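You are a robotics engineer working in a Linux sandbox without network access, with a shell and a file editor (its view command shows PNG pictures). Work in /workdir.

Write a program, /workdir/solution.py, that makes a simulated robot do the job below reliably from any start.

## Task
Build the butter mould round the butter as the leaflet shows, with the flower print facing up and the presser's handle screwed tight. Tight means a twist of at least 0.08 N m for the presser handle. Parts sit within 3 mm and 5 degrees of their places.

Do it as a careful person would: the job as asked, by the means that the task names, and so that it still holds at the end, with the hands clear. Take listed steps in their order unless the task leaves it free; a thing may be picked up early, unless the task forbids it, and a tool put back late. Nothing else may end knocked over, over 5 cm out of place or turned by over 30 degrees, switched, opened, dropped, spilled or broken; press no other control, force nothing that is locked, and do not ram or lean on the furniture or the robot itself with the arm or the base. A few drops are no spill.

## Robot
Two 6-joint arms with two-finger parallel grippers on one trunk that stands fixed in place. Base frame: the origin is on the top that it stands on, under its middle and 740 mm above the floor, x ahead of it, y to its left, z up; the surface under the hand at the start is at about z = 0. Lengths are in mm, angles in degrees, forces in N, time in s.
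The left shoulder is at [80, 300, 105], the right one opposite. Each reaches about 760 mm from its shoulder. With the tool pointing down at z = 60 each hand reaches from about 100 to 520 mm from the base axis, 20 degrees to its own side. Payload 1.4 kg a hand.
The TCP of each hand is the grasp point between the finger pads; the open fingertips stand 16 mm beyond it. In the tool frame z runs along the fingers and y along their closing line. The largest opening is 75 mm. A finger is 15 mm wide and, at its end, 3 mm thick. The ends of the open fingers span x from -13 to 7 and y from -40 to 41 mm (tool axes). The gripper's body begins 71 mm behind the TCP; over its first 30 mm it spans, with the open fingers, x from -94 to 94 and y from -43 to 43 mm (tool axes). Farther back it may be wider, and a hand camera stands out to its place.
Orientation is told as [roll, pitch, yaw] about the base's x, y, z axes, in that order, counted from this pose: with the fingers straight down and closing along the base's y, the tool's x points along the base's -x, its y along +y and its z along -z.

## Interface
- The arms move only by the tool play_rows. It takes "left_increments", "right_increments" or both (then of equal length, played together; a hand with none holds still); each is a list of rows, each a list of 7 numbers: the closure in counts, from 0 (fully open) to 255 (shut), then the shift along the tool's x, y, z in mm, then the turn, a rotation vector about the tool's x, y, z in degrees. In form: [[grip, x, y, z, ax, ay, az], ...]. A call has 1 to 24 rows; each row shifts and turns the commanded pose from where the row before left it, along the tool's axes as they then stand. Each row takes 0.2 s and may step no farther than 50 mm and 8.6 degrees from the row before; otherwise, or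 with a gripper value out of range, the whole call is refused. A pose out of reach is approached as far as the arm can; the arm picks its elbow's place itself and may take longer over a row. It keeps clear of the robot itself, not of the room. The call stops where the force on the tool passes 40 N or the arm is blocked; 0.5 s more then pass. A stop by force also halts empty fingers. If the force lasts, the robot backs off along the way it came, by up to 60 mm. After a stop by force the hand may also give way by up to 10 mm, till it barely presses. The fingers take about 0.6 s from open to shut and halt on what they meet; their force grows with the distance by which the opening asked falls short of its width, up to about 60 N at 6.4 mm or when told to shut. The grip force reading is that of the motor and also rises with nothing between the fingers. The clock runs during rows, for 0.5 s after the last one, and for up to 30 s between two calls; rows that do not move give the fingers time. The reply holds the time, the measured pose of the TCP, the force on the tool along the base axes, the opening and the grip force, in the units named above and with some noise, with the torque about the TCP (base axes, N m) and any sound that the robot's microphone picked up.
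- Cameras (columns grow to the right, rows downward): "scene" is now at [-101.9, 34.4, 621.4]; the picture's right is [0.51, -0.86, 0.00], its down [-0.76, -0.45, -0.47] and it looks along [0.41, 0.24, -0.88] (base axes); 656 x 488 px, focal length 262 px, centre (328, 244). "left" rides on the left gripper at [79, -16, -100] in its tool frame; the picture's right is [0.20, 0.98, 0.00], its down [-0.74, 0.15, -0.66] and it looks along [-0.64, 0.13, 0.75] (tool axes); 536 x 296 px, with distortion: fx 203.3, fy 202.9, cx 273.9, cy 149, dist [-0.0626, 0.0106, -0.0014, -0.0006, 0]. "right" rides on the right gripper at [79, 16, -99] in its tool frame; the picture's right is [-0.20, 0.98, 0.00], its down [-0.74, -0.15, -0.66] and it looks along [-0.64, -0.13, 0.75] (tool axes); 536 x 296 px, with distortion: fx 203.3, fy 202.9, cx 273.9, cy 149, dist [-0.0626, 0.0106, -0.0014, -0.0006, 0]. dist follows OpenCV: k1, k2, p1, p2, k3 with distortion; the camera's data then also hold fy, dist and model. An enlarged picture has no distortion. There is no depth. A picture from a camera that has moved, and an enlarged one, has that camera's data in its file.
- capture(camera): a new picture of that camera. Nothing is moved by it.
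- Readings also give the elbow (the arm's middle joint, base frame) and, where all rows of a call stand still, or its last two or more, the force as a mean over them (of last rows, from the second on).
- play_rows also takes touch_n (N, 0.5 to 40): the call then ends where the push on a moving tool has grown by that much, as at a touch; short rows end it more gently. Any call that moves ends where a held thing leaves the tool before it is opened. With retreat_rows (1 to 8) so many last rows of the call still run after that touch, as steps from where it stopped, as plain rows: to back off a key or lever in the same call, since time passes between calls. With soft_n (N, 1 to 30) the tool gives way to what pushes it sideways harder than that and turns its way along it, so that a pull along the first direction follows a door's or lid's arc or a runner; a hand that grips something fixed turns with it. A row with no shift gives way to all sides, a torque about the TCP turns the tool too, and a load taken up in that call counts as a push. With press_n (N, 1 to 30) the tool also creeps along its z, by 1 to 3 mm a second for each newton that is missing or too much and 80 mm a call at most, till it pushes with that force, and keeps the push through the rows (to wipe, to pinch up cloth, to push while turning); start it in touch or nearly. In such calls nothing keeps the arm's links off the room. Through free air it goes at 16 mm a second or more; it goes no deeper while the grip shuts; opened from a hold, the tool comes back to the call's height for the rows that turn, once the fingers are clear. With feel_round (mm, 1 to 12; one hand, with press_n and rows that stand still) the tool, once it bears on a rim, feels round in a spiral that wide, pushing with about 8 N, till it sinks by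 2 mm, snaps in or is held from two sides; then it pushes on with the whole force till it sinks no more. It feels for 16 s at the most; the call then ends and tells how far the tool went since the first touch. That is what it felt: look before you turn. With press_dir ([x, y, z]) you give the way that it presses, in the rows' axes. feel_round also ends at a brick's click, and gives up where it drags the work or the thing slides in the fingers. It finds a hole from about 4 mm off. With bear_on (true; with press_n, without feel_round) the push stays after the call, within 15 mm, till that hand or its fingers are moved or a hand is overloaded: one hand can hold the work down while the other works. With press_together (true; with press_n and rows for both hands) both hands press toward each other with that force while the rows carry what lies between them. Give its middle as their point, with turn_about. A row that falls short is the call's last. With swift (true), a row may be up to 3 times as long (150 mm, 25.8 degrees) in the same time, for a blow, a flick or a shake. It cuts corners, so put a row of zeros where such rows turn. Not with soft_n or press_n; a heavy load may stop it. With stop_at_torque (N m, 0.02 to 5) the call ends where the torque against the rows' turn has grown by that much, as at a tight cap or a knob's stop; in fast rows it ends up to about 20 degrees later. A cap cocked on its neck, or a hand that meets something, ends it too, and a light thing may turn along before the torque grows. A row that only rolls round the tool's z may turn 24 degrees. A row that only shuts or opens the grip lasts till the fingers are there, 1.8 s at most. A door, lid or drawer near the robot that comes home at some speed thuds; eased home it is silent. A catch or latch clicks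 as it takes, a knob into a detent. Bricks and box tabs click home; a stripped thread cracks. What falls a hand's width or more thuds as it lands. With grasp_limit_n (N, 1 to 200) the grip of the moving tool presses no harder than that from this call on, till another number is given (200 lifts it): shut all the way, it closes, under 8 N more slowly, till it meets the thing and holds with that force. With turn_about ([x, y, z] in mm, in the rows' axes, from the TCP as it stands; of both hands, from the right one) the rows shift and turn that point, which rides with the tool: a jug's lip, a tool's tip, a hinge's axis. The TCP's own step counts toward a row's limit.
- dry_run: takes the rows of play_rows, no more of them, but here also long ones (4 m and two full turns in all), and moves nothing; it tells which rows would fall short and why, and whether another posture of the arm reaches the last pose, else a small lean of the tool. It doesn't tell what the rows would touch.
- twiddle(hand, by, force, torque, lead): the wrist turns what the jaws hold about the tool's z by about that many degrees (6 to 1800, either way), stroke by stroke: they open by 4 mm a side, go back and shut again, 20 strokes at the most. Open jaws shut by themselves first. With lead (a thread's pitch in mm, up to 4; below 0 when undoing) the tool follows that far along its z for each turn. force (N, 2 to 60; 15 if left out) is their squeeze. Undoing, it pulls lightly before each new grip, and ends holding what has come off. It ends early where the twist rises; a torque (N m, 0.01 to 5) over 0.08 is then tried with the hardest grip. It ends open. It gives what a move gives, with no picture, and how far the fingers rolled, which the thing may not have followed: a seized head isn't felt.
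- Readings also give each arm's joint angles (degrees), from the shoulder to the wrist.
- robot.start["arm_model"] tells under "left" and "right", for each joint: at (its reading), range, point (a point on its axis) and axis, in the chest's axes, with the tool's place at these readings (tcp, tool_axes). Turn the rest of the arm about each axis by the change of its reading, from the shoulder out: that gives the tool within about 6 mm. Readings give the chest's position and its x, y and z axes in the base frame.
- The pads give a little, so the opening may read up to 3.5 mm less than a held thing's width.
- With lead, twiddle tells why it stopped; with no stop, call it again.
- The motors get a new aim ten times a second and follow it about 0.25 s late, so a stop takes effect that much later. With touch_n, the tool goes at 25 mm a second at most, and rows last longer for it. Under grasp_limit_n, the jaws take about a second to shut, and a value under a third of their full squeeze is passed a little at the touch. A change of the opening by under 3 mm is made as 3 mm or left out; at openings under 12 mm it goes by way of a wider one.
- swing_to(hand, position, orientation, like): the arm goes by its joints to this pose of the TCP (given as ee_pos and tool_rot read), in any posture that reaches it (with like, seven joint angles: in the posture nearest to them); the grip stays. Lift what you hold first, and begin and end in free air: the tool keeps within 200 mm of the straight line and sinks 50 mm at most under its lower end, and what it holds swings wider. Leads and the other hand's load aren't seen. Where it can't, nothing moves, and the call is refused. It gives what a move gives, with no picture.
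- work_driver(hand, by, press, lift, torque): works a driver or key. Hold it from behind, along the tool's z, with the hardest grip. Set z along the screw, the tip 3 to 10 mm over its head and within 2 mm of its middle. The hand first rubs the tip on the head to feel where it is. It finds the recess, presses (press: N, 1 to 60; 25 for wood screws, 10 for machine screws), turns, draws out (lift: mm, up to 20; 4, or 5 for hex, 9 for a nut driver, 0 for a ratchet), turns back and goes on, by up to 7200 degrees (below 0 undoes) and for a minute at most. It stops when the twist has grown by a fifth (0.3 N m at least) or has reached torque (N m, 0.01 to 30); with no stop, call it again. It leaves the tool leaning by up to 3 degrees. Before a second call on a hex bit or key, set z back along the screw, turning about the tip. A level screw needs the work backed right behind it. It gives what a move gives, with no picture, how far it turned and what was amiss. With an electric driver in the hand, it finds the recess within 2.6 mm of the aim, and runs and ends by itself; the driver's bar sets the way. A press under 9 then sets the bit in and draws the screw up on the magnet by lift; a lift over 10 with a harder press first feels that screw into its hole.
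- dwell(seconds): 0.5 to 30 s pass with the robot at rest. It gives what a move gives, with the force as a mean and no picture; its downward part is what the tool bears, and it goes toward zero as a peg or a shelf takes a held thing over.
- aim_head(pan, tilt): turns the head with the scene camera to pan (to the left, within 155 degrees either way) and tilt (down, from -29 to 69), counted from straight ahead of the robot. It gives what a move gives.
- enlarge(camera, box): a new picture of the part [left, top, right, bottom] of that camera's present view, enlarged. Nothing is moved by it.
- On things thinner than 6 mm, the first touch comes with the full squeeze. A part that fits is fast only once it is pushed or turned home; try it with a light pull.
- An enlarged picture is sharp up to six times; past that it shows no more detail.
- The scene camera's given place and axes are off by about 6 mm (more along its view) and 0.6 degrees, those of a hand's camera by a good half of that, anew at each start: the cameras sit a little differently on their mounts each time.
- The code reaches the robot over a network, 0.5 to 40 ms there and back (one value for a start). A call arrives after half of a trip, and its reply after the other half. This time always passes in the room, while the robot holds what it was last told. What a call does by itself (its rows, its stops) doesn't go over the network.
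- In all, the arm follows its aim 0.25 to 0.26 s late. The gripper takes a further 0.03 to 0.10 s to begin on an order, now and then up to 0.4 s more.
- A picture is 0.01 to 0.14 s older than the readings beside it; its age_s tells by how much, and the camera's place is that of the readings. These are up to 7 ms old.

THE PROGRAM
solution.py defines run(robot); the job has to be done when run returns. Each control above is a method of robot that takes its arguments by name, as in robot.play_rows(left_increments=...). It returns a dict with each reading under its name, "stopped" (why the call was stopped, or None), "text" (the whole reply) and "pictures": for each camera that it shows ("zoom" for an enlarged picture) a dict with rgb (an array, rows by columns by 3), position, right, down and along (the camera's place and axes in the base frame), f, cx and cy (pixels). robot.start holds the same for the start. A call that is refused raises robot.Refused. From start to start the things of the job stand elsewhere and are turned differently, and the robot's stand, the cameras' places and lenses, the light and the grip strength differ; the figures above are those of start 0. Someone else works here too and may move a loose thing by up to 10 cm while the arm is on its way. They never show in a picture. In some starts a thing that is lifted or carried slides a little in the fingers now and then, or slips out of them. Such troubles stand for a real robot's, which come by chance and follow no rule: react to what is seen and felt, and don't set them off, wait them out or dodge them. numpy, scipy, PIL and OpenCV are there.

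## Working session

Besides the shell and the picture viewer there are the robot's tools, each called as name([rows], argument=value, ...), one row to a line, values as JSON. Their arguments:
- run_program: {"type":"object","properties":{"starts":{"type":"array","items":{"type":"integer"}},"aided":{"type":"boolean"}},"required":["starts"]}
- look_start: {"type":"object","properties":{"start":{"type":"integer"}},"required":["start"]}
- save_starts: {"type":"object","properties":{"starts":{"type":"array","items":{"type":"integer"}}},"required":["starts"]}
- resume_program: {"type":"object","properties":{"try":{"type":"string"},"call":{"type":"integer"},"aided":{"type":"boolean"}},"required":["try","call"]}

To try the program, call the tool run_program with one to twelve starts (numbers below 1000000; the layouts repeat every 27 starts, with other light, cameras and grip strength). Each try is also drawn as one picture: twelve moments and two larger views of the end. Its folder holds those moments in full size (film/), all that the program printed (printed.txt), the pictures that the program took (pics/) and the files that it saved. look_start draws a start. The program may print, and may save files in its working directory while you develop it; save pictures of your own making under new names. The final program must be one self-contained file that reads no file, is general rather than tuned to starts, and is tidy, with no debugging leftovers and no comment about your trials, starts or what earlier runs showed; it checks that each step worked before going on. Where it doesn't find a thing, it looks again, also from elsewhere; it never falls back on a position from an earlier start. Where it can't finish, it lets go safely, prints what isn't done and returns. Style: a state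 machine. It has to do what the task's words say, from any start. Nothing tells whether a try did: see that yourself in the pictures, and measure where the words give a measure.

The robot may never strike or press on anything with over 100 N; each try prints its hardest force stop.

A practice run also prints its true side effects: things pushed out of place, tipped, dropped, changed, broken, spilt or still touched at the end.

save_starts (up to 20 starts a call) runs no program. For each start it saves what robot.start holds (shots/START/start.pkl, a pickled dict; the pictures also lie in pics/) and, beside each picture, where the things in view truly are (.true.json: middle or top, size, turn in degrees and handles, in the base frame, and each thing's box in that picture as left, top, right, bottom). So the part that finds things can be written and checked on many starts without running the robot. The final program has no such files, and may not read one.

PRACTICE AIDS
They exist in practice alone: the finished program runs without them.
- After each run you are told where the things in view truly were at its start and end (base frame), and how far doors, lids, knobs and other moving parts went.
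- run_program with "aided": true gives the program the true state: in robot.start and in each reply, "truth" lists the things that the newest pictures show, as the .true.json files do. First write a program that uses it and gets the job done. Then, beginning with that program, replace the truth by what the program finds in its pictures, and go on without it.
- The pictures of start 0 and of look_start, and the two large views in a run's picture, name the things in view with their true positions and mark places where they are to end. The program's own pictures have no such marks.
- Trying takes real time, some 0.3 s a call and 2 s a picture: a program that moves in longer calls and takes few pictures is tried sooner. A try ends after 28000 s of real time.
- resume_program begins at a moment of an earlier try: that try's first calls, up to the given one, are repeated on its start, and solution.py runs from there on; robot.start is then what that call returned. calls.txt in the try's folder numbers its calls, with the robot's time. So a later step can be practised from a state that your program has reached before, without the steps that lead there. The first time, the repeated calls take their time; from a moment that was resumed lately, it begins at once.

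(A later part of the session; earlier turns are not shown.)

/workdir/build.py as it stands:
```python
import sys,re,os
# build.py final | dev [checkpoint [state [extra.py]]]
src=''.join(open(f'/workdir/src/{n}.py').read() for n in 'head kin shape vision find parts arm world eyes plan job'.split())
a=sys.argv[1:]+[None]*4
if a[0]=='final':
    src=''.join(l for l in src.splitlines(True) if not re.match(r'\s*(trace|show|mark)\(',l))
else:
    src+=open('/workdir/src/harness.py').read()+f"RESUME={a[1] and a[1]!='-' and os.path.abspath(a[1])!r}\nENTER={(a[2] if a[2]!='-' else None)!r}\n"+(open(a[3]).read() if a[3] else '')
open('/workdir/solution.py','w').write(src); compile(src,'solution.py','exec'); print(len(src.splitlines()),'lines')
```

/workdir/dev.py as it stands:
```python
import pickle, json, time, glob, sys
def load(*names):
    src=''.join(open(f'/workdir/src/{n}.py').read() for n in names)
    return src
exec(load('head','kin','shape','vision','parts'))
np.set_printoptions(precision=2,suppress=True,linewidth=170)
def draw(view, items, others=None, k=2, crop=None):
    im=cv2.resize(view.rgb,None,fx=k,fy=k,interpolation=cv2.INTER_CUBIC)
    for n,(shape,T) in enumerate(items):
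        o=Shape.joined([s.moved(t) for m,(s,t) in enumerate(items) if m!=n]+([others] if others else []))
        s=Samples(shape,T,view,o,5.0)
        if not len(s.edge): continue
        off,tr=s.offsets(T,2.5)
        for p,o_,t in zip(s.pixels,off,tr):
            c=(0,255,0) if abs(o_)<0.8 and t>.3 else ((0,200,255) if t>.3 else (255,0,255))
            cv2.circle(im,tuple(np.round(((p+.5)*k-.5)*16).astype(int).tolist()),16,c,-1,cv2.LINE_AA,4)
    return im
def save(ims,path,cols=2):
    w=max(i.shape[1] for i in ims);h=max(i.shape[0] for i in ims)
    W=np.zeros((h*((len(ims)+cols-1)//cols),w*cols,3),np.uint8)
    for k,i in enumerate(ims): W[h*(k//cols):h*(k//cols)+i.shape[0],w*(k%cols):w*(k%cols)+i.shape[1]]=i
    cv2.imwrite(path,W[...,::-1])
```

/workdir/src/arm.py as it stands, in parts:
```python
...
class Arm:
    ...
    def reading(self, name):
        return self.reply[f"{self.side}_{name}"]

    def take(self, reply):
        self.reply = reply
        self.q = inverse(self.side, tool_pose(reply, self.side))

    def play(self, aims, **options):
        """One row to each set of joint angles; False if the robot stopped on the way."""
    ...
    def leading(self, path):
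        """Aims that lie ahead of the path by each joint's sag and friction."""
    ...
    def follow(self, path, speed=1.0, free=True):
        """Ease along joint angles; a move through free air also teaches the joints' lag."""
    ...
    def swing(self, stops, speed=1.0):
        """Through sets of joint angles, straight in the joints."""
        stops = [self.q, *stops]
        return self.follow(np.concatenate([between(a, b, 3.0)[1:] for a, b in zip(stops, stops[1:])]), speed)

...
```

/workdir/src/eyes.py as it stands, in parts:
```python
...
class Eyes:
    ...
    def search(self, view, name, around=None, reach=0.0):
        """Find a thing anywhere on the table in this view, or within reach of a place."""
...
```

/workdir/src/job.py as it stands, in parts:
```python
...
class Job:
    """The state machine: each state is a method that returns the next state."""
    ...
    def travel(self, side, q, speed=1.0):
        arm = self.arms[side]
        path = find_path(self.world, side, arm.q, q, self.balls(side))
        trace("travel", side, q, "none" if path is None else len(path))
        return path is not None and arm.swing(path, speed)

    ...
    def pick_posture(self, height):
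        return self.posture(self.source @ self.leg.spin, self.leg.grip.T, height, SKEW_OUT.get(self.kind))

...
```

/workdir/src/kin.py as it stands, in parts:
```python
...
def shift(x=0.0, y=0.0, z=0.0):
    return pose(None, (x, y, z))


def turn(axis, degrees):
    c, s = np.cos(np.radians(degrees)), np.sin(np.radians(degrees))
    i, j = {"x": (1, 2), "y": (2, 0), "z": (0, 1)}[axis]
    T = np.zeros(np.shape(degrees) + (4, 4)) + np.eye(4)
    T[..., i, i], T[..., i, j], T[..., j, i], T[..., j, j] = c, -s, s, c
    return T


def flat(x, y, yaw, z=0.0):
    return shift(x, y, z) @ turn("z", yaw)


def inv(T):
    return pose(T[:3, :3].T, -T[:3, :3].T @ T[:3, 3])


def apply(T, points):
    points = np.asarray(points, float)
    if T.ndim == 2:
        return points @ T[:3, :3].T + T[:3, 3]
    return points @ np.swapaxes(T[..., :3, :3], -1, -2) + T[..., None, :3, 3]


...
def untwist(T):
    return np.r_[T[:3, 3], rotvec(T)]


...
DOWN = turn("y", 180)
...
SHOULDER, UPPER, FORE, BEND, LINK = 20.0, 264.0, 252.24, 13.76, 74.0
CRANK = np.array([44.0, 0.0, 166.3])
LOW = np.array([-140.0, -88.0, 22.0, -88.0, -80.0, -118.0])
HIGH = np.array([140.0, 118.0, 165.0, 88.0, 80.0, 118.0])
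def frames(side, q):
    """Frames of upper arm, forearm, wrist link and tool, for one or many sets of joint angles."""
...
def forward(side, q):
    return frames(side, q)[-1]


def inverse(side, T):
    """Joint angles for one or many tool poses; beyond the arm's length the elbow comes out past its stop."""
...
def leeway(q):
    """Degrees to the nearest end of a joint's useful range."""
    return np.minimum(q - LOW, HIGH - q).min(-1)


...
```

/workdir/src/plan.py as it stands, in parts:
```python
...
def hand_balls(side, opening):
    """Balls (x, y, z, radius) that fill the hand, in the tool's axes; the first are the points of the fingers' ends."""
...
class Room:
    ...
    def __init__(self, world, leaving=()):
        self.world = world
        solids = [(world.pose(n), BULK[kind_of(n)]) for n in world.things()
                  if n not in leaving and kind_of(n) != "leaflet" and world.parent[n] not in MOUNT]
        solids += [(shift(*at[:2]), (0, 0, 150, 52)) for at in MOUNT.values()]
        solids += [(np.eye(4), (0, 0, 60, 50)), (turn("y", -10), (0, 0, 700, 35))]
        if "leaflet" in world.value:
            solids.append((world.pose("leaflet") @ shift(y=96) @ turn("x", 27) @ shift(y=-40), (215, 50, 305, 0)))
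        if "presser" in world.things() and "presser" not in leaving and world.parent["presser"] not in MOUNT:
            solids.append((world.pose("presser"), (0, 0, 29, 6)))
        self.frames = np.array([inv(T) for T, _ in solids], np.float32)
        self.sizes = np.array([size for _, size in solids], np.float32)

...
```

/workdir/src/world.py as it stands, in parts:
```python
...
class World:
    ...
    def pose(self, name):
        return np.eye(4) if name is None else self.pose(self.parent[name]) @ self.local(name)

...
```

```bash
cd /workdir && awk '$1>=24' runs/010_start3/log.txt | sed 's/  */ /g' | cut -c1-150; sed -n '25,36p' runs/010_start3/calls.txt | cut -c1-300; awk '$1>=24 && $1<=37 || $1>=55' runs/010_start0/log.txt | sed 's/  */ /g' | cut -c1-150; awk '$1>=368' runs/010_start9/log.txt | sed 's/  */ /g' | cut -c1-150
```

```text
 24 30 identify handle [ 355. -430.] 0.85 0.33 1.13 True
 24 30 == choose 
 24 30 LEG plate right plate lean 10.00 [-1.74 0. 19.39] 0.72 [403.02 -42.62 28.02]
 24 30 == approach plate
 25 35 travel right [ 59.35 -28.79 130.78 73.9 -9.14 65.65] 1
 28 44 note base 0.86 65 2.33 [11.97 -1.52 -1.82 -1.28 -1.49 0.26] True
 28 44 note plate 0.98 45 0.18 [ 0.21 -0.49 0.26 0.09 0.02 -0.15] True
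 28 44 note presser 0.26 55 0.02 [-0.08 0.13 0.12 -0.03 0.01 -0.01] False
 28 44 note handle 0.00 0 0.00 [0. 0. 0. 0. 0. 0.] False
 28 44 == grasp plate
 28 44 travel right [ 60.47 -29. 143.96 60.53 -7.45 66.84] 1
 30 46 note plate 0.94 75 2.31 [ 0.91 -0.11 -0.77 0.08 0.18 -0.16] True
 31 46 note plate 0.97 107 1.23 [ 0.05 0.08 -0.21 -0.07 -0.09 -0.16] True
 34 50 grasp [ 4.95 6.41 31.11 -1.4 -0.2 0.67] 0.00 38.20
 34 50 SETBACK missed the plate
 34 50 == give_up plate
 34 50 END real 52.39 cpu 5.44
25 34.8 s play_rows
26 40.2 s play_rows
27 44.4 s play_rows
28 44.4 s capture
29 46.0 s play_rows
30 46.0 s capture
31 46.1 s enlarge
32 47.1 s play_rows
33 48.4 s play_rows
34 49.5 s play_rows
 24 28 identify handle [345. -45.] 0.86 0.35 7.62 True
 24 28 == choose 
 24 28 LEG plate left plate lean 15.00 [-2.59 0. 19.64] 0.67 [432.98 361.89 27.99]
 24 28 == approach plate
 25 34 travel left [-82.55 -19.68 125.87 59.63 -4.93 18.82] 4
 28 44 note plate 0.89 56 8.81 [-41.48 6.49 13.41 0.52 7.07 -1.45] True
 28 44 note presser 0.55 13 1.85 [-0.54 -0.28 3.51 -1.03 -0.24 -0.16] True
 28 44 note handle 0.59 19 13.29 [-14.86 2.36 4.62 0.93 2.8 1.55] True
 28 44 == grasp plate
 28 44 travel left [-88.78 -19.63 136.79 40.55 -3.35 14.71] 1
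 30 46 note plate 0.89 80 5.84 [-1.5 1.07 -2.01 -0.25 0.14 0.39] True
 31 46 note plate 0.93 105 4.68 [-0.39 -0.1 -0.68 -0.14 0.32 0.39] True
 34 50 grasp [-2.39 0.57 4.8 -0.16 -0.95 -0.14] 48.80 60.00
 35 52 == carry plate
 35 52 travel left [ 4.41 15.33 89.93 52.93 -3.02 14.75] 2
 37 57 note plate 0.81 69 0.48 [-0.12 0.19 0.74 -0.11 0.05 0.08] True
 37 57 note base 0.25 88 6.67 [-4.62 9.69 -1.94 0.45 -0.2 0.27] False
 37 57 note butter 0.24 50 0.64 [ 0.97 -3.01 -0.4 -0.12 -0.05 0.05] False
 37 57 note base 0.25 88 6.67 [-4.62 9.69 -1.94 0.45 -0.2 0.27] False
 37 57 == line_up plate
 55 68 note base 0.16 160 1.96 [ 0.32 0.31 -1.97 0.07 -0.18 0.24] False
 55 68 note plate 0.95 122 0.43 [-0.2 0.02 -0.26 -0.3 0.21 -0.03] True
 55 68 CHECK plate True [ 0.19 0.23 -2.72 -0.64 0.62 0.06]
 55 68 == choose plate
 55 68 LEG butter left butter lean 10.00 [-1.74 0. 32.89] 0.28 [430.51 361.22 39.97]
 55 68 == approach butter
 56 70 travel left [-22. 33.88 53.91 80.6 -8.62 82.43] 1
 58 73 note butter 0.31 33 0.87 [ 0.14 -2.1 -0.06 -0.2 -0. 0.02] False
 58 73 note presser 0.04 32 0.06 [ 0.03 0.66 -0.65 0.06 -0.06 -0.06] False
 58 73 note handle 0.00 0 0.00 [0. 0. 0. 0. 0. 0.] False
 58 73 note butter 0.31 33 0.87 [ 0.14 -2.1 -0.06 -0.2 -0. 0.02] False
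 58 73 SETBACK the butter is gone
 58 73 == give_up butter
 58 73 END real 90.40 cpu 8.65
 368 419 note base 0.21 82 1.00 [-1.15 2.92 1.44 -0.36 0.24 -0.52] False
 368 419 note handle 0.64 69 2.78 [-1.72 -0.29 1.09 0.14 0.32 -0.37] True
 368 419 CHECK handle True [ 1.09 0.66 -0.01 0.39 0.38 -0.52]
 368 419 == choose handle
 368 419 LEG handle right handle lean 10.00 [-1.04 0. 40.91] 1.67 [ 410.02 -216.49 103.83]
 368 419 == approach handle
 368 419 travel left [135. 60. 25. 30. 0. 0.] 4
 372 432 travel right [46.17 47.23 32.93 79.41 1.11 -3.48] 4
 375 443 note handle 0.12 22 0.23 [ 1.3 -0.04 -0.01 0.03 -0.12 0. ] False
 375 443 note handle 0.12 22 0.23 [ 1.3 -0.04 -0.01 0.03 -0.12 0. ] False
 375 443 identify handle [380. 40.] 0.50 0.29 0.90 True
 375 443 MOVED [ 5.55 -40.68 13.74 -71.2 58.45 80.86]
 375 443 == choose handle
 375 443 LEG handle right None lean 95.00 [-5.98 0. 34.48] 8.22 [ 145.25 -630. 13.45]
 375 443 == approach handle
 375 443 travel left [135. 60. 25. 30. 0. 0.] 1
 377 447 travel right [46.7 49.76 32.06 82.17 -3.39 15.6 ] 1
 379 448 note handle 0.36 26 0.03 [-0.06 0.12 -0.1 0.48 0.04 -0.05] False
 379 448 note handle 0.36 26 0.03 [-0.06 0.12 -0.1 0.48 0.04 -0.05] False
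 379 448 identify handle [385. 40.] 0.36 0.41 2.32 False
 379 448 identify handle [370. 40.] 0.37 0.39 1.43 False
 379 448 identify handle [380. 55.] 0.34 0.41 10.05 False
 379 448 identify handle [400. 40.] 0.33 0.38 4.92 False
 379 448 SETBACK the handle is gone
 379 448 == give_up handle
 379 448 END real 609.08 cpu 52.98
```

View /workdir/runs/010_start3/film.png

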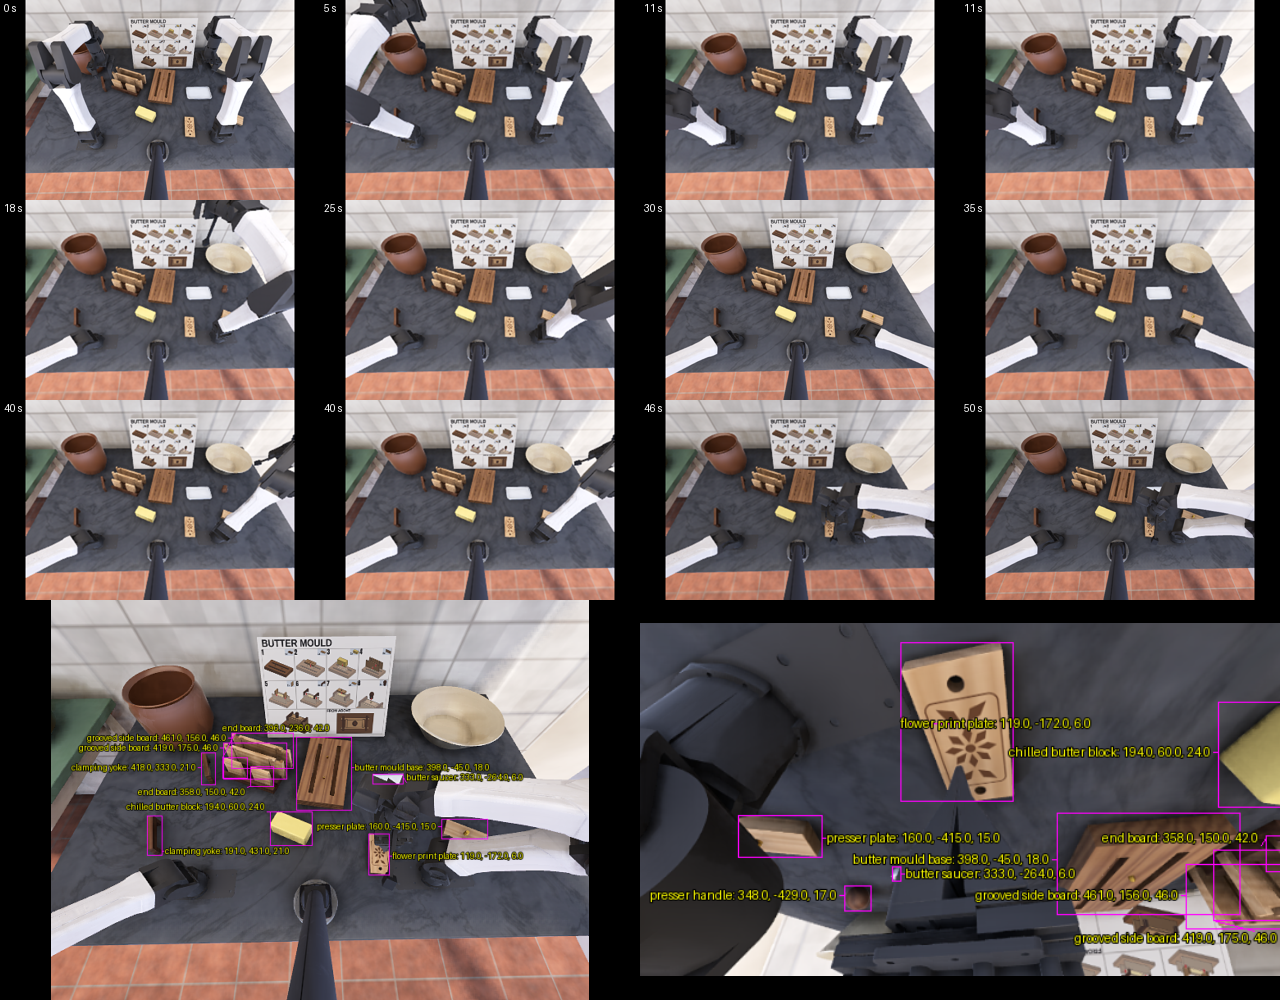

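```bash
cd /workdir && cat > tmp/e1.py <<'E'
def rows_to(arm, T, grip=None):
    A=forward(arm.side,arm.aim); return [[arm.grip,*untwist(inv(A)@T).tolist()]]
def exp(self):
    arm=self.arm; r=self.robot; self.source=self.world.pose(self.leg.name)
    q1=self.pick_posture(22); arm.swing([q1],0.7); print('T',arm.reply['text'][:700].replace('\n',' | '))
    print(arm.aim-arm.q)
    for h in (10,0):
        d=r.dry_run(right_increments=rows_to(arm,forward('right',self.pick_posture(h)))); print('DRY',list(d.keys()),d['text'][:600])
    arm.follow([self.pick_posture(h) for h in (15,10,5)],0.3); print('T',arm.reply['text'][:400].replace('\n',' | '), arm.aim-arm.q)
    return None
Job.exp=exp
E
python3 build.py dev runs/010_start3/ck/0028.pkl exp tmp/e1.py
```

```text
1677 lines
```

resume_program(try="010_start3", call=28)

```text
start 3: the program ran to its end; ended at 47 s after 4 calls; force stops 0; side effects: none; picture: runs/011_start3/film.png
truly, at the start (base frame, mm): butter mould base middle [398.0, -45.0, 18.0], turned -11.0 degrees; flower print plate middle [119.0, -172.0, 6.0], turned 173.0 degrees; chilled butter block middle [194.0, 60.0, 24.0], turned 63.0 degrees; grooved side board middle [461.0, 156.0, 46.0], turned -114.0 degrees; end board middle [358.0, 150.0, 42.0], turned -24.0 degrees; clamping yoke middle [418.0, 333.0, 21.0], turned -71.0 degrees; grooved side board middle [419.0, 175.0, 46.0], turned -114.0 degrees; end board middle [396.0, 236.0, 42.0], turned -24.0 degrees; presser plate middle [160.0, -415.0, 15.0], turned 62.0 degrees; presser handle middle [348.0, -429.0, 17.0], turned -117.0 degrees; butter saucer middle [333.0, -264.0, 6.0], turned -91.0 degrees; board rack middle [419.0, 175.0, 11.0], turned -114.0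 degrees; cream crock middle [606.0, 449.0, 97.0], turned -91.0 degrees; milk setting bowl middle [573.0, -500.0, 42.0], turned -91.0 degrees; leaflet middle [655.0, -58.0, 133.0], turned -92.0 degrees
truly, at the end (base frame, mm): butter mould base middle [398.0, -45.0, 18.0], turned -11.0 degrees; flower print plate middle [119.0, -172.0, 6.0], turned 173.0 degrees; chilled butter block middle [194.0, 60.0, 24.0], turned 63.0 degrees; grooved side board middle [461.0, 156.0, 46.0], turned -114.0 degrees; end board middle [358.0, 150.0, 42.0], turned -24.0 degrees; clamping yoke middle [418.0, 333.0, 21.0], turned -71.0 degrees; grooved side board middle [419.0, 175.0, 46.0], turned -114.0 degrees; end board middle [396.0, 236.0, 42.0], turned -24.0 degrees; clamping yoke middle [191.0, 431.0, 21.0], turned 107.0 degrees; presser plate middle [160.0, -415.0, 15.0], turned 62.0 degrees; butter saucer middle [333.0, -264.0, 6.0], turned -91.0 degrees
T time_s: 45.7 | left_ee_pos: [-425.4, 786.5, 191.0] | left_tool_rot: [-2.8, -66.6, 137.1] | left_force: [0.9, -0.6, -0.1] | left_torque: [0.02, 0.01, 0.01] | left_opening: 24.9 | left_finger_force: 0.0 | left_joint angles: [-135.2, 59.7, 0.0, 23.6, 30.1, 89.0, 0.7] | left_elbow: [-115.8, 475.0, 237.8] | right_ee_pos: [114.5, -167.9, 50.3] | right_tool_rot: [1.5, -9.1, -6.7] | right_force: [1.1, -1.0, 2.3] | right_torque: [-0.05, -0.02, 0.01] | right_opening: 68.0 | right_finger_force: 0.1 | right_joint angles: [60.5, -29.8, 0.0, 142.5, 62.4, 97.8, 66.8] | right_elbow: [5.1, -397.0, 334.1] | right hand out of reach, approached as far as the arm can: row 4 (row 4: the arm would meet the robot's body; short by 7.0 mm and 0.0 deg
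[ 0.04  0.9   2.4  -2.4   0.58  0.35]
DRY ['stopped', 'text', 'every row is in reach', 'pictures'] every row is in reach
DRY ['stopped', 'text', 'right hand would fall short', 'pictures'] right hand would fall short: row 1 (row 1: the arm would meet the robot's body; short by 15.0 mm and 0.0 degrees; no clear posture reaches the last pose from here; it does with the tool turned by [-15.0, 2.0, -2.0] degrees about the base axes)
T time_s: 46.6 | left_ee_pos: [-425.4, 786.5, 191.0] | left_tool_rot: [-2.8, -66.6, 137.1] | left_force: [1.0, -0.9, 0.3] | left_torque: [0.03, -0.01, 0.02] | left_opening: 24.9 | left_finger_force: 0.1 | left_joint angles: [-135.2, 59.7, 0.0, 23.6, 30.1, 89.0, 0.7] | left_elbow: [-115.8, 475.0, 237.8] | right_ee_pos: [114.8, -167.5, 47.5] | right_tool_rot: [1.4, -9.1, -6.6] | right_force: [0.8, 0.6, 1.3] | right_torque: [ [-0.53  2.48  6.41 -7.9   0.95  0.45]
```

```bash
cd /workdir && cat > tmp/e1.py <<'E'
def tail(r): return r['text'].split('elbow')[-1].split('\n',1)[-1][:500].replace('\n',' | ')
def exp(self):
    arm=self.arms['right']; r=self.robot; w=self.world; rng=np.random.default_rng(0)
    self.travel('right',np.array([0,10,80,70,0,0.]))
    out=[]
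    for k in range(260):
        pole=k>=200
        while True:
            head=rng.uniform(70,125) if pole else 0
            R=flat(60,-300,head); z=rng.uniform(10,200)
            O=turn('y',rng.uniform(130,215))@turn('x',rng.uniform(-30,30))@turn('z',rng.uniform(-115,115))
            rs=np.linspace(170,420,18) if pole else np.linspace(300,62,18)
            if pole and k%2: R=flat(60,-300,0); Ts=np.array([flat(60,-300,a)@shift(rr,0,z)@O for rr in [rng.uniform(200,380)] for a in np.linspace(50,110,18)])
            else: Ts=np.array([R@shift(x,0,z)@O for x in rs])
            qs=inverse('right',Ts)
            if leeway(qs[:9]).min()>2: break
        P=np.r_[forward('right',np.linspace(arm.aim,qs[0],7)[:-1]),Ts]
        rows=[[0,*untwist(inv(a)@b).tolist()] for a,b in zip(P,P[1:])]
        try: d=r.dry_run(right_increments=rows); out.append((pole,qs,d['text']))
        except r.Refused as e: out.append((pole,qs,'refused '+str(e)))
    pickle.dump(out,open('dry.pkl','wb'))
    def down(x,y,z): return inverse('right',shift(x,y,z)@turn('y',170))
    self.travel('right',down(230,-300,60)); print('lag',arm.aim-arm.q, arm.lag.T)
    for opts in ({'touch_n':5},{}):
        arm.follow([down(230,-300,30)],0.3); a0=arm.aim.copy(); print('lag',arm.aim-arm.q)
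        path=[down(230,-300,z) for z in np.linspace(28,-10 if opts else -70,12)]
        ok=arm.play(arm.leading(path),**opts); print(ok,arm.reply['stopped'],tail(arm.reply),arm.reading('ee_pos'),arm.reading('force'))
        arm.follow([down(230,-300,60)],0.3,free=False); print('lag after',arm.aim-arm.q,arm.reading('ee_pos'))
        arm.follow([down(230,-300,30)],0.3,free=False); print('lag after',arm.aim-arm.q)
        arm.follow([down(230,-300,60)],0.3,free=False); print('lag after',arm.aim-arm.q)
        T=forward('right',arm.aim)
        rep=r.swing_to(hand='right',position=T[:3,3].tolist(),orientation=Rotation.from_matrix(T[:3,:3]@DOWN[:3,:3]).as_euler('xyz',degrees=True).tolist()); arm.take(rep); print('swing',tail(rep),arm.aim-arm.q,rep['time_s'])
        arm.follow([down(230,-300,30)],0.3,free=False); print('lag after',arm.aim-arm.q)
        arm.follow([down(230,-300,60)],0.3,free=False); print('lag after',arm.aim-arm.q)
    return None
Job.exp=exp
E
python3 build.py dev runs/010_start3/ck/0024.pkl exp tmp/e1.py
```

```text
1702 lines
```

resume_program(try="010_start3", call=24)

```text
start 3: the program ran to its end; ended at 53 s after 269 calls; force stops 0; side effects: none; picture: runs/012_start3/film.png
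truly, at the start (base frame, mm): butter mould base middle [398.0, -45.0, 18.0], turned -11.0 degrees; flower print plate middle [119.0, -172.0, 6.0], turned 173.0 degrees; chilled butter block middle [194.0, 60.0, 24.0], turned 63.0 degrees; grooved side board middle [461.0, 156.0, 46.0], turned -114.0 degrees; end board middle [358.0, 150.0, 42.0], turned -24.0 degrees; clamping yoke middle [418.0, 333.0, 21.0], turned -71.0 degrees; grooved side board middle [419.0, 175.0, 46.0], turned -114.0 degrees; end board middle [396.0, 236.0, 42.0], turned -24.0 degrees; presser plate middle [160.0, -415.0, 15.0], turned 62.0 degrees; presser handle middle [348.0, -429.0, 17.0], turned -117.0 degrees; butter saucer middle [333.0, -264.0, 6.0], turned -91.0 degrees; board rack middle [419.0, 175.0, 11.0], turned -114.0 degrees; cream crock middle [606.0, 449.0, 97.0], turned -91.0 degrees; milk setting bowl middle [573.0, -500.0, 42.0], turned -91.0 degrees; leaflet middle [655.0, -58.0, 133.0], turned -92.0 degrees
truly, at the end (base frame, mm): butter mould base middle [398.0, -45.0, 18.0], turned -11.0 degrees; flower print plate middle [119.0, -172.0, 6.0], turned 173.0 degrees; chilled butter block middle [194.0, 60.0, 24.0], turned 63.0 degrees; grooved side board middle [461.0, 156.0, 46.0], turned -114.0 degrees; end board middle [358.0, 150.0, 42.0], turned -24.0 degrees; clamping yoke middle [418.0, 333.0, 21.0], turned -71.0 degrees; grooved side board middle [419.0, 175.0, 46.0], turned -114.0 degrees; end board middle [396.0, 236.0, 42.0], turned -24.0 degrees; clamping yoke middle [191.0, 431.0, 21.0], turned 107.0 degrees; presser plate middle [160.0, -415.0, 15.0], turned 62.0 degrees; presser handle middle [348.0, -429.0, 17.0], turned -117.0 degrees;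 butter saucer middle [333.0, -264.0, 6.0], turned -91.0 degrees; milk setting bowl middle [573.0, -500.0, 42.0], turned -91.0 degrees
lag [ 0.25 -0.63  1.59 -0.91  0.13  0.35] [[-0.01 -0.55  1.42 -0.51 -0.12  0.11]
 [ 0.26  0.14  0.17  0.39  0.25  0.24]]
lag [-0.37  2.14  7.19 -8.66 -0.64 -0.23]
True None right hand out of reach, approached as far as the arm can: row 1 (row 1: the arm would meet the robot's body; short by 14.0 mm and 1.0 degrees) | right joints allow a turn about the tool's z of: [130.0, 0.0] | chest position: [0.1, -0.1, 105.0] | chest axes: [[1.0, 0.0, 0.0], [0.0, 1.0, 0.0], [0.0, 0.0, 1.0]] | head pan, tilt: [-2.5, 58.0] [229.6, -298.8, 60.6] [0.6, -1.1, 1.0]
lag after [ -0.21  -1.08  19.6  -19.37  -0.64  -0.27] [241.1, -299.6, 127.4]
lag after [ -0.03   1.97  18.91 -21.45  -0.77  -0.1 ]
lag after [ -0.15  -0.88  20.48 -20.27  -0.92   0.19]
 line 1698, in exp
    rep=r.swing_to(hand='right',position=T[:3,3].tolist(),orientation=Rotation.from_matrix(T[:3,:3]@DOWN[:3,:3]).as_euler('xyz',degrees=True).tolist()); arm.take(rep); print('swing',tail(rep),arm.aim-arm.q,rep['time_s'])
  File "solution.py", line 1614, in call
    s.n += 1; r = v(**kw); s.t = r.get("time_s", s.t)
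                  ~^^^^^^
           ~~~~~~~~~~~~^^
Refused: it found no way there; nothing moved
```

```bash
cd /workdir && cat > tmp/d1.py <<'E'
exec(open('dev.py').read()); import re,collections
D=pickle.load(open('runs/012_start3/dry.pkl','rb'))
for d in D[:5]+D[200:204]: print(d[2][:330])
print(collections.Counter(re.sub(r'[-\d.]+','',(re.search(r'\(row \d+: ([^;]*)',d[2]) or [0,d[2][:40]])[1]) for d in D))
E
python3 tmp/d1.py
```

```text
right hand would fall short: row 18, 19, 20, 21, 22, 23 (row 18: the arm would meet the robot's body; short by 4.0 mm and 0.0 degrees; no clear posture reaches the last pose from here)
right hand would fall short: row 18, 19, 20, 21, 22, 23 (row 18: joint 4 at its end (1 is at the shoulder); short by 15.0 mm and 0.0 degrees; no clear posture reaches the last pose from here)
right hand would fall short: row 21, 22, 23 (row 21: the arm would meet the robot's body; short by 13.0 mm and 0.0 degrees; no clear posture reaches the last pose from here)
right hand would fall short: row 20, 21, 22, 23 (row 20: the arm would meet the robot's body; short by 15.0 mm and 0.0 degrees; no clear posture reaches the last pose from here)
right hand would fall short: row 23 (row 23: the arm would meet the robot's body; short by 15.0 mm and 0.0 degrees; no clear posture reaches the last pose from here; it does with the tool turned by [-5.0, 14.0, -3.0] degrees about the base axes)
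right hand would fall short: row 19, 20, 21, 22, 23 (row 19: the arm would meet the robot's body; short by 16.0 mm and 0.0 degrees; another posture of the arm reaches the last pose)
every row is in reach
right hand would fall short: row 5, 6, 7, 8, 9, 10, 11, 12, 13 (row 5: the arm would meet the robot's body; short by 38.0 mm and 10.0 degrees; another posture of the arm reaches the last pose)
right hand would fall short: row 18, 19, 20, 21, 22, 23 (row 18: the arm would meet the robot's body; short by 27.0 mm and 4.0 degrees; no clear posture reaches the last pose from here)
Counter({"the arm would meet the robot's body": 175, 'joint  at its end ( is at the shoulder)': 70, 'every row is in reach': 11, "the arm can't take that pose from this posture": 2, 'joint ,  at its end ( is at the shoulder)': 2})
```

```bash
cd /workdir && cat > tmp/d1.py <<'E'
exec(open('dev.py').read()); import re,collections
from scipy.optimize import least_squares
D=pickle.load(open('runs/012_start3/dry.pkl','rb'))
B=[];P=[];OK=[]
for pole,qs,t in D:
    m=re.search(r'\(row (\d+): ([^;]*); short by ([\d.]+) mm and ([\d.]+)',t)
    if not m: OK+=list(qs); continue
    i=int(m[1])-7   # row 6 reaches qs[0]
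    i=int(m[1])-6
    if i<1: continue
    OK+=list(qs[:i])
    if 'body' in m[2]:
        step=np.linalg.norm(forward('right',qs[i])[:3,3]-forward('right',qs[i-1])[:3,3]); f=np.clip(1-float(m[3])/step,0,1)
        (P if pole else B).append(qs[i-1]+(qs[i]-qs[i-1])*f)
B=np.array(B);P=np.array(P);OK=np.array(OK);print(len(B),len(P))
pickle.dump((B,P,OK),open('tmp/self.pkl','wb'))
T=forward('right',B); W=T[:,:3,3]-T[:,:3,:3]@CRANK
o=np.argsort(B[:,5])
for k in o[::4]: print(B[k].round(0),(T[k,:3,3]-[60,-300,0]).round(0),(W[k]-[60,-300,0]).round(0),'pitch %.0f'%(B[k,1]+B[k,2]+B[k,3]))
E
python3 tmp/d1.py
```

```text
127 43
[ -19.  -53.  142.   82.   26. -109.] [110.  -0.  89.] [ 62. -21. 253.] pitch 172
[ 28. -23. 150.  67.  -0. -81.] [95.  0. 18.] [115.  61. 177.] pitch 194
[-23. -42. 160.  40.  35. -61.] [169.  -0.  18.] [107. -44. 172.] pitch 158
[ 10. -50. 154.  56.   4. -49.] [126.   0.  35.] [ 92.  17. 203.] pitch 160
[-16. -32. 150.  50.  24. -44.] [145.  -0.  25.] [133. -38. 192.] pitch 169
[ -7. -16. 140.  60.  13. -33.] [132.   0.  34.] [178. -20. 198.] pitch 184
[  3. -45. 162.  28.   3. -25.] [183.   0.  11.] [120.   7. 171.] pitch 145
[ 17. -19. 132.  82.  -2. -24.] [82.  0. 93.] [156.  48. 240.] pitch 196
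[  4. -60. 135.  62.   1. -21.] [146.   0. 152.] [ 62.   5. 302.] pitch 137
[-41. -48. 128.  82.  31. -18.] [113.  -0. 157.] [ 60. -52. 312.] pitch 162
[ 13. -18. 141.  45. -10. -16.] [186.   0.  33.] [185.  42. 199.] pitch 168
[ 45. -47. 134.  81. -23. -13.] [103.   0. 130.] [ 59.  59. 285.] pitch 168
[-28. -26. 139.  50.  37. -11.] [198.  -0.  87.] [153. -82. 232.] pitch 162
[-46. -36. 129.  87.  29. -10.] [103.  -0. 142.] [ 79. -82. 291.] pitch 180
[-27. -45. 140.  51.  33.  -6.] [187.  -0. 126.] [109. -56. 269.] pitch 146
[-45. -41. 141.  73.  29.  -2.] [114.  -0.  98.] [ 77. -77. 248.] pitch 174
[  1. -26. 147.  34.  -1.   0.] [206.   0.  31.] [176.   2. 200.] pitch 155
[ 31. -35. 159.  25. -39.   4.] [202.   0.  38.] [123.  73. 172.] pitch 149
[ 36. -51. 133.  62. -38.   6.] [167.   0. 169.] [ 75.  55. 304.] pitch 145
[-47. -35. 136.  84.  19.   9.] [ 83.  -0. 110.] [ 78. -84. 260.] pitch 185
[-25. -49. 129.  86.   7.  15.] [ 75.  -0. 139.] [ 62. -29. 309.] pitch 166
[ 24. -33. 133.  73. -23.  17.] [128.   0. 108.] [125.  56. 271.] pitch 172
[-40. -20. 152.  58.  15.  19.] [89. -0. 13.] [105. -89. 159.] pitch 191
[-20. -10. 144.  68.   2.  25.] [72. -0. 33.] [155. -57. 172.] pitch 201
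[  2. -19. 150.  61. -10.  38.] [75.  0. 11.] [143.   5. 169.] pitch 192
[ -0. -55. 155.  55. -11.  47.] [132.   0.  41.] [ 87.  -1. 207.] pitch 155
[ -5. -42. 131.  85. -10.  55.] [ 86.  -0. 120.] [ 95.  -8. 291.] pitch 175
[-43. -24. 142.  79.   8.  59.] [90.  0. 67.] [ 99. -92. 212.] pitch 197
[ 13. -11. 145.  70. -20.  71.] [76.  0. 19.] [152.  35. 169.] pitch 204
[ -2. -60. 142.  75. -13.  78.] [112.  -0.  99.] [ 54.  -2. 261.] pitch 157
[  0. -84. 160.  54. -15.  81.] [164.   0.  87.] [ 37.   0. 203.] pitch 130
[ 23. -61. 153.  65. -34.  95.] [145.   0.  70.] [ 60.  26. 218.] pitch 157
```

```bash
cd /workdir && cat > tmp/d2.py <<'E'
exec(open('dev.py').read()); exec(load('find','arm','world','eyes','plan'))
from scipy.optimize import least_squares
B,P,OK=pickle.load(open('tmp/self.pkl','rb'))
def dseg(p,a,b):
    t=np.clip(((p-a)*(b-a)).sum(-1)/((b-a)**2).sum(-1),0,1); return np.linalg.norm(p-a-t[...,None]*(b-a),axis=-1)
def own(q,balls):
    up,fo,li,to=frames('right',q); c=apply(to,balls[:,:3])
    a=up[:,None,:3,3]; b=apply(up,[[0,0,UPPER]])
    return (dseg(c,a,b)-balls[:,3]).min(1),(dseg(c,np.array([60,-300,0.]),np.array([60,-300,105.]))-balls[:,3]).min(1),(dseg(c,np.array([0,0,0.]),np.array([-105,0,600.]))-balls[:,3]).min(1)
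hb=hand_balls('right',75)
d1,d2,_=own(B,hb); print('mine',np.percentile(d1,[0,10,50,90,100]),np.percentile(d2,[0,10,50,90,100]))
print('q3',np.percentile(B[:,2],[0,5,50]))
def model(x,q):
    # capsule along tool z
    balls=np.array([[x[0]+(x[1]-x[0])*t,0,x[2]+(x[3]-x[2])*t,0] for t in np.linspace(0,1,12)])
    a,b,_=own(q,balls); return np.minimum(a-x[4],b-x[5])
for x0 in ([-44,0,-170,0,110,90],[-44,-44,-200,-60,110,90],[0,0,-100,-50,130,120]):
    r=least_squares(lambda x:model(x,B),x0,loss='soft_l1',f_scale=3); print(r.x,np.percentile(model(r.x,B),[0,5,25,50,75,95,100]),np.percentile(model(r.x,OK),[0,1,5]))
T=forward('right',P); d=own(P,hb); print('pole',np.c_[d].round(0)[np.argsort(d[2])].tolist())
E
python3 tmp/d2.py
```

```text
mine [ 8.81 19.94 31.82 42.26 70.57] [31.65 36.82 50.36 68.25 90.06]
q3 [128.06 130.25 142.34]
[  50.49  -22.92 -116.63  -59.55   86.13  -17.21] [-44.58 -26.5   -7.96   0.31   3.97  13.84  19.46] [-38.58 -12.76   6.21]
[  50.49  -22.87 -116.59  -59.58   86.13   87.86] [-44.55 -26.48  -7.96   0.31   3.97  13.84  19.46] [-38.55 -12.78   6.2 ]
[ 59.96 -24.05 -99.98 -50.77 -18.18 101.54] [-46.63 -30.52  -7.26   0.23   6.42  14.47  36.73] [-39.68 -12.55   6.34]
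pole [[192.0, 274.0, -12.0], [160.0, 201.0, -3.0], [179.0, 212.0, -2.0], [193.0, 212.0, -1.0], [153.0, 219.0, 0.0], [232.0, 297.0, 1.0], [223.0, 262.0, 1.0], [147.0, 176.0, 1.0], [178.0, 235.0, 2.0], [173.0, 204.0, 4.0], [108.0, 141.0, 6.0], [172.0, 209.0, 6.0], [185.0, 213.0, 7.0], [104.0, 196.0, 8.0], [171.0, 189.0, 10.0], [235.0, 266.0, 11.0], [106.0, 205.0, 11.0], [166.0, 184.0, 12.0], [71.0, 90.0, 12.0], [159.0, 182.0, 16.0], [201.0, 232.0, 17.0], [149.0, 190.0, 18.0], [201.0, 232.0, 18.0], [130.0, 134.0, 20.0], [103.0, 135.0, 20.0], [100.0, 157.0, 21.0], [151.0, 187.0, 21.0], [234.0, 285.0, 23.0], [71.0, 87.0, 23.0], [127.0, 145.0, 23.0], [178.0, 198.0, 24.0], [233.0, 281.0, 25.0], [216.0, 316.0, 26.0], [133.0, 148.0, 27.0], [146.0, 164.0, 27.0], [123.0, 142.0, 27.0], [171.0, 221.0, 31.0], [89.0, 129.0, 32.0], [101.0, 116.0, 35.0], [175.0, 187.0, 40.0], [216.0, 307.0, 47.0], [94.0, 112.0, 60.0], [135.0, 152.0, 63.0]]
```

```bash
cd /workdir && cat >> tmp/d2.py <<'E'
print('----')
rng=np.random.default_rng(0)
def model(x,q):
    balls=x[:-4].reshape(-1,4); up,fo,li,to=frames('right',q); c=apply(to,balls[:,:3])
    a=apply(up,[[x[-4],0,x[-3]]]); b=apply(up,[[x[-2],0,UPPER]])
    return (dseg(c,a,b)-balls[:,3]).min(1)
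for n in (3,5):
  best=None
  for t in range(25):
    x0=np.r_[np.c_[rng.uniform(-90,90,n),rng.uniform(-30,30,n),rng.uniform(-200,0,n),np.full(n,70)].ravel(),0,-50,0,0]
    r=least_squares(lambda x:np.r_[model(x,B),(x-x0)*.02],x0,loss='soft_l1',f_scale=3)
    if best is None or r.cost<best.cost: best=r
  print(best.x[:-4].reshape(-1,4).round(0),best.x[-4:],np.percentile(model(best.x,B),[0,5,25,50,75,95,100]),np.percentile(model(best.x,OK),[0,1,5]))
def pm(x,q):
    c=apply(forward('right',q),hb[:,:3]); return (dseg(c,np.array([x[0],0,0]),np.array([x[1],0,600.]))-hb[:,3]).min(1)-x[2]
r=least_squares(lambda x:pm(x,P),[0,0,30],loss='soft_l1',f_scale=3); print(r.x,np.sort(pm(r.x,P)).round(0))
E
python3 tmp/d2.py | sed -n '/----/,$p'
```

```text
----
[[ -38.   14. -168.   11.]
 [ -12.    1. -164.   12.]
 [ -48.  -14. -161.   13.]] [111.25 -12.02 278.21   0.  ] [-8.56 -4.35 -1.43 -0.16  1.6   4.88 14.51] [-12.43  -8.7   -5.88]
[[ -61.   18. -166.   15.]
 [ -36.    1. -162.    7.]
 [ -35. -195.  -30.  125.]
 [ -54.  -45.  -97.   13.]
 [ -11.    3. -167.   12.]] [111.46 -28.62 244.98   0.  ] [-8.56 -4.29 -1.6  -0.4   1.87  4.24  6.64] [-104.31  -72.57  -42.41]
[  35.38 -155.33    9.08] [-20. -17. -16. -14. -13. -12. -10.  -9.  -9.  -8.  -7.  -7.  -5.  -4.  -4.  -4.  -3.  -2.  -2.  -1.  -0.  -0.   0.   1.   2.   2.   3.   4.   4.   4.   8.  10.  11.
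  13.  14.  15.  15.  16.  18.  18.  19.  36.  39.]
```

```bash
cd /workdir && cat > tmp/d3.py <<'E'
exec(open('dev.py').read())
from scipy.optimize import linprog
B,P,OK=pickle.load(open('tmp/self.pkl','rb'))
for name,F in (('q4',lambda q:np.c_[np.ones(len(q)),q[:,3]]),('q4 q6',lambda q:np.c_[np.ones(len(q)),q[:,3],np.abs(q[:,5])]),('q4 q6c',lambda q:np.c_[np.ones(len(q)),q[:,3],np.cos(np.radians(q[:,5]))]),('q4 q6c q5',lambda q:np.c_[np.ones(len(q)),q[:,3],np.cos(np.radians(q[:,5])),np.abs(q[:,4])]),('q4 q6c q5s',lambda q:np.c_[np.ones(len(q)),q[:,3],np.cos(np.radians(q[:,5])),q[:,4]*np.sin(np.radians(q[:,5]))])):
    X=F(B); r=linprog(-X.sum(0),A_ub=X,b_ub=B[:,2],bounds=(None,None)); print(name,r.x,np.percentile(B[:,2]-X@r.x,[0,25,50,75,100]))
E
python3 tmp/d3.py; cat tmp/p1.py
```

```text
q4 [149.63  -0.26] [ 0.    4.78 11.21 15.64 28.31]
q4 q6 [153.53  -0.36   0.15] [-0.    4.05  7.98 11.19 23.61]
q4 q6c [166.03  -0.35 -11.03] [-0.    4.05  8.32 11.95 21.69]
q4 q6c q5 [165.34  -0.34 -10.83   0.  ] [ 0.    3.82  8.15 11.99 21.86]
q4 q6c q5s [168.36  -0.32 -15.57   0.36] [-0.    4.03  7.05 11.18 27.86]
exec(open('dev.py').read()); exec(load('find','arm','world','eyes','plan'))
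KIND={'butter mould base':'base','flower print plate':'plate','chilled butter block':'butter','grooved side board':'side','end board':'end','clamping yoke':'yoke','presser plate':'presser','presser handle':'handle','milk setting bowl':'bowl','butter saucer':'saucer','leaflet':'leaflet','board rack':'rack','cream crock':'crock'}
def truth_world(n):
    class R: start=pickle.load(open(f'shots/{n}/start.pkl','rb'))
    arms={s:Arm(R,s) for s in MOUNT}; w=World(arms,R.start); seen=set(); c=0
    for f in glob.glob(f'shots/{n}/pics/*.true.json'):
        for x in json.load(open(f))['things']:
            k=KIND[x['name']]; key=(k,*x['centre'])
            if key in seen or k in('side','end'): continue
            seen.add(key); T=flat(*x['centre'][:2],x['yaw']+{'yoke':90,'handle':-90,'leaflet':180}.get(k,0))
            if k=='yoke': c+=1; k=f'yoke {c}'
            w.put(k,T@(LYING if k=='handle' else shift(z=x['foot_top_z'][0])),np.eye(6))
    for b,T in IN_RACK.items(): w.put(b,T,np.eye(6),'rack')
    return w
free=lambda p:(p[:,0]>60).all() and (np.abs(p[:,1])<500).all()
if __name__=='__main__':
  for n in [int(a) for a in sys.argv[1:]] or range(27):
    w=truth_world(n); out=[]; t0=time.time(); busy=None; filled=set(); done=set()
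    for kind in ('plate','butter','side','side','end','end','yoke','yoke','presser','handle'):
        names=[m for m in w.things() if kind_of(m)==kind and m not in done]
        goals={g:w.pose('base')@T for g,T in PLACES.items() if kind_of(g)==kind and g not in filled}
        if not names: out.append(kind[:2]+':?'); continue
        s=kind[:2]+':'
        for _ in range(4):
            leg=choose_leg(w,names,goals,busy,free)
            if leg is None: s+='NONE'; g=list(goals)[0]; w.put(names[0],PLACES[g],np.eye(6),'base'); filled.add(g); done.add(names[0]); break
            busy=leg.side; G=leg.grip.T; lean=np.degrees(np.arctan2(-G[2,0],-G[2,2]))
            s+=f"{leg.side[0]}{lean:.0f}"+('e' if leg.grip.width==58 else 'c' if kind=='side' and leg.grip.depth<12 else '')
            if leg.goal: s+=f'({leg.cost:.0f})' if leg.cost>3 else ''; w.put(leg.name,PLACES[leg.goal],np.eye(6),'base'); filled.add(leg.goal); done.add(leg.name); break
            s+='>'; w.put(leg.name,leg.place,np.eye(6))
        out.append(s)
    print(n,' '.join(out),f'{time.time()-t0:.0f}s',flush=True)
```

```bash
cd /workdir && python3 - <<'E'
def sub(f,a,b):
    s=open(f).read(); assert s.count(a)==1,(f,a,s.count(a)); open(f,'w').write(s.replace(a,b))
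sub('src/kin.py','''    """Degrees to the nearest end of a joint's useful range."""
    return np.minimum(q - LOW, HIGH - q).min(-1)
''','''    """Degrees to the nearest end of a joint's useful range, or to where the hand folds back on to the upper arm."""
    fold = 166 - 11 * np.cos(np.radians(q[..., 5])) - 0.35 * q[..., 3] - q[..., 2]
    return np.minimum(np.minimum(q - LOW, HIGH - q).min(-1), fold)
''')
sub('src/plan.py','(0, 0, 700, 35))','(0, 0, 700, 42))')
sub('tmp/p1.py',"else shift(z=x['foot_top_z'][0]))","else shift(z=x['foot_top_z'][0]+3*(k=='base')))")
E
cat > sub.py <<'E'
def sub(f,a,b):
    f='/workdir/src/'+f+'.py' if '/' not in f else f
    s=open(f).read(); assert s.count(a)==1,(f,a,s.count(a)); open(f,'w').write(s.replace(a,b))
def between(f,a,b,new):
    f='/workdir/src/'+f+'.py'; s=open(f).read(); assert s.count(a)==1,(f,a,s.count(a)); i=s.index(a); j=s.index(b,i+1) if b else len(s)
    open(f,'w').write(s[:i]+new+s[j:])
E
(python3 tmp/p1.py $(seq 0 13) > tmp/o1.txt & python3 tmp/p1.py $(seq 14 26) > tmp/o2.txt; wait); cat tmp/o1.txt tmp/o2.txt
```

```text
0 pl:r0>l10 bu:l10 si:l15 si:l5>l10 en:l25 en:l25e yo:l15 yo:l-30(6) pr:l15 ha:l50>l15 2s
1 pl:NONE bu:l20 si:l15 si:l15 en:l20 en:l25 yo:l15 yo:l20 pr:l25 ha:r-65>l-45>l15 2s
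2 pl:l10 bu:l30 si:l0 si:l-15 en:l20 en:l30 yo:l15 yo:l40 pr:r-25>l20 ha:r-40>l20(3) 1s
3 pl:l15 bu:l20 si:l30 si:r30 en:r30 en:r50 yo:l20 yo:? pr:r15 ha:r-45>r20(3) 1s
4 pl:l10 bu:r15 si:l15 si:l20 en:l-20 en:r25 yo:r25 yo:l15 pr:r25 ha:r-95>r50>r15 2s
5 pl:l10 bu:r15 si:r15 si:l15 en:r20 en:r30 yo:l20 yo:l35 pr:r10 ha:r100>r-40>r15 2s
6 pl:r10>l5 bu:r30>l5 si:l10 si:l5>l15 en:l20 en:l20e yo:l10 yo:l-25 pr:l15 ha:l85>l-40>l10 3s
7 pl:? bu:r10 si:r10 si:r35>r10 en:l35 en:l45 yo:r10 yo:l40 pr:r10 ha:r95>r-40>r10 3s
8 pl:l10 bu:l15 si:l15 si:l25>l10 en:l35 en:l30e yo:l40 yo:l-40(5) pr:l15 ha:r-40>l25(4) 2s
9 pl:r10 bu:r15 si:r10 si:r25 en:r20 en:r20 yo:r20 yo:r40 pr:r-5 ha:r105>l50>r15 2s
10 pl:r0 bu:r-5 si:r20 si:r0 en:r-20 en:r25 yo:r-15 yo:r45(6) pr:r10 ha:r75>r50>r10 3s
11 pl:NONE bu:r10 si:r30 si:l-10>r15 en:l40 en:l45 yo:l35 yo:r10 pr:r10 ha:r-45>r10 2s
12 pl:l5 bu:l15 si:l10 si:l10>l5 en:l15e en:l20e yo:l5 yo:l-15(3) pr:l15 ha:l-40>l15 2s
13 pl:r0 bu:r15 si:r10 si:l45 en:r30 en:r25e yo:r-15 yo:l15>r-35 pr:r40 ha:r-45>r15 2s
14 pl:r-25 bu:r10 si:r25 si:r10c(5) en:r20 en:r25 yo:r20 yo:l-10>r20 pr:r20 ha:r-40>r15 2s
15 pl:r15 bu:r10 si:r25 si:l10 en:l25 en:r45 yo:r15 yo:r30 pr:r5 ha:r-40>r10 1s
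16 pl:l5 bu:l40 si:l15 si:l5 en:l20e en:l15e yo:l15 yo:l-15 pr:r-15>l10 ha:r-45>l10 2s
17 pl:l-5 bu:l-10 si:l35 si:l0(4) en:l20 en:l25 yo:l20 yo:l15 pr:l-5 ha:r-45>l20 2s
18 pl:r-20 bu:r5 si:r5 si:r20 en:r20 en:r15 yo:r10 yo:l-15>r15 pr:r5 ha:r-45>r10 2s
19 pl:l5 bu:r20 si:l10 si:l15 en:l20 en:l25 yo:l10 yo:r20 pr:r20 ha:r-100>r50>l15 2s
20 pl:l40 bu:r-20 si:r5 si:r-5 en:r20 en:r20 yo:r25 yo:l5>r20 pr:r-5 ha:r50>r15 2s
21 pl:r-15 bu:r-15 si:l10 si:l20 en:r30 en:r50 yo:l15 yo:l45(4) pr:r-15 ha:r50>l15 2s
22 pl:l10 bu:r-15 si:l10 si:l5 en:r45 en:l-25 yo:l-15 yo:l-30(5) pr:r15>l15 ha:r-45>l20(4) 2s
23 pl:l5 bu:l15 si:l10 si:l10>l5 en:l20e en:l25e yo:l20 yo:l35(5) pr:l15 ha:r-85>r-40>l15 3s
24 pl:r-5 bu:r0 si:r40 si:r-45>r0 en:l35 en:r20e yo:r5 yo:l40 pr:r0 ha:r80>r-40>r10 2s
25 pl:r-20 bu:r-5 si:r20 si:l35 en:r25 en:r20 yo:r-10 yo:r15 pr:r10 ha:r-45>r10 2s
26 pl:l30 bu:l10 si:l10 si:l5 en:l15 en:l15 yo:l15 yo:l20 pr:l-25 ha:r50>l10 2s
```

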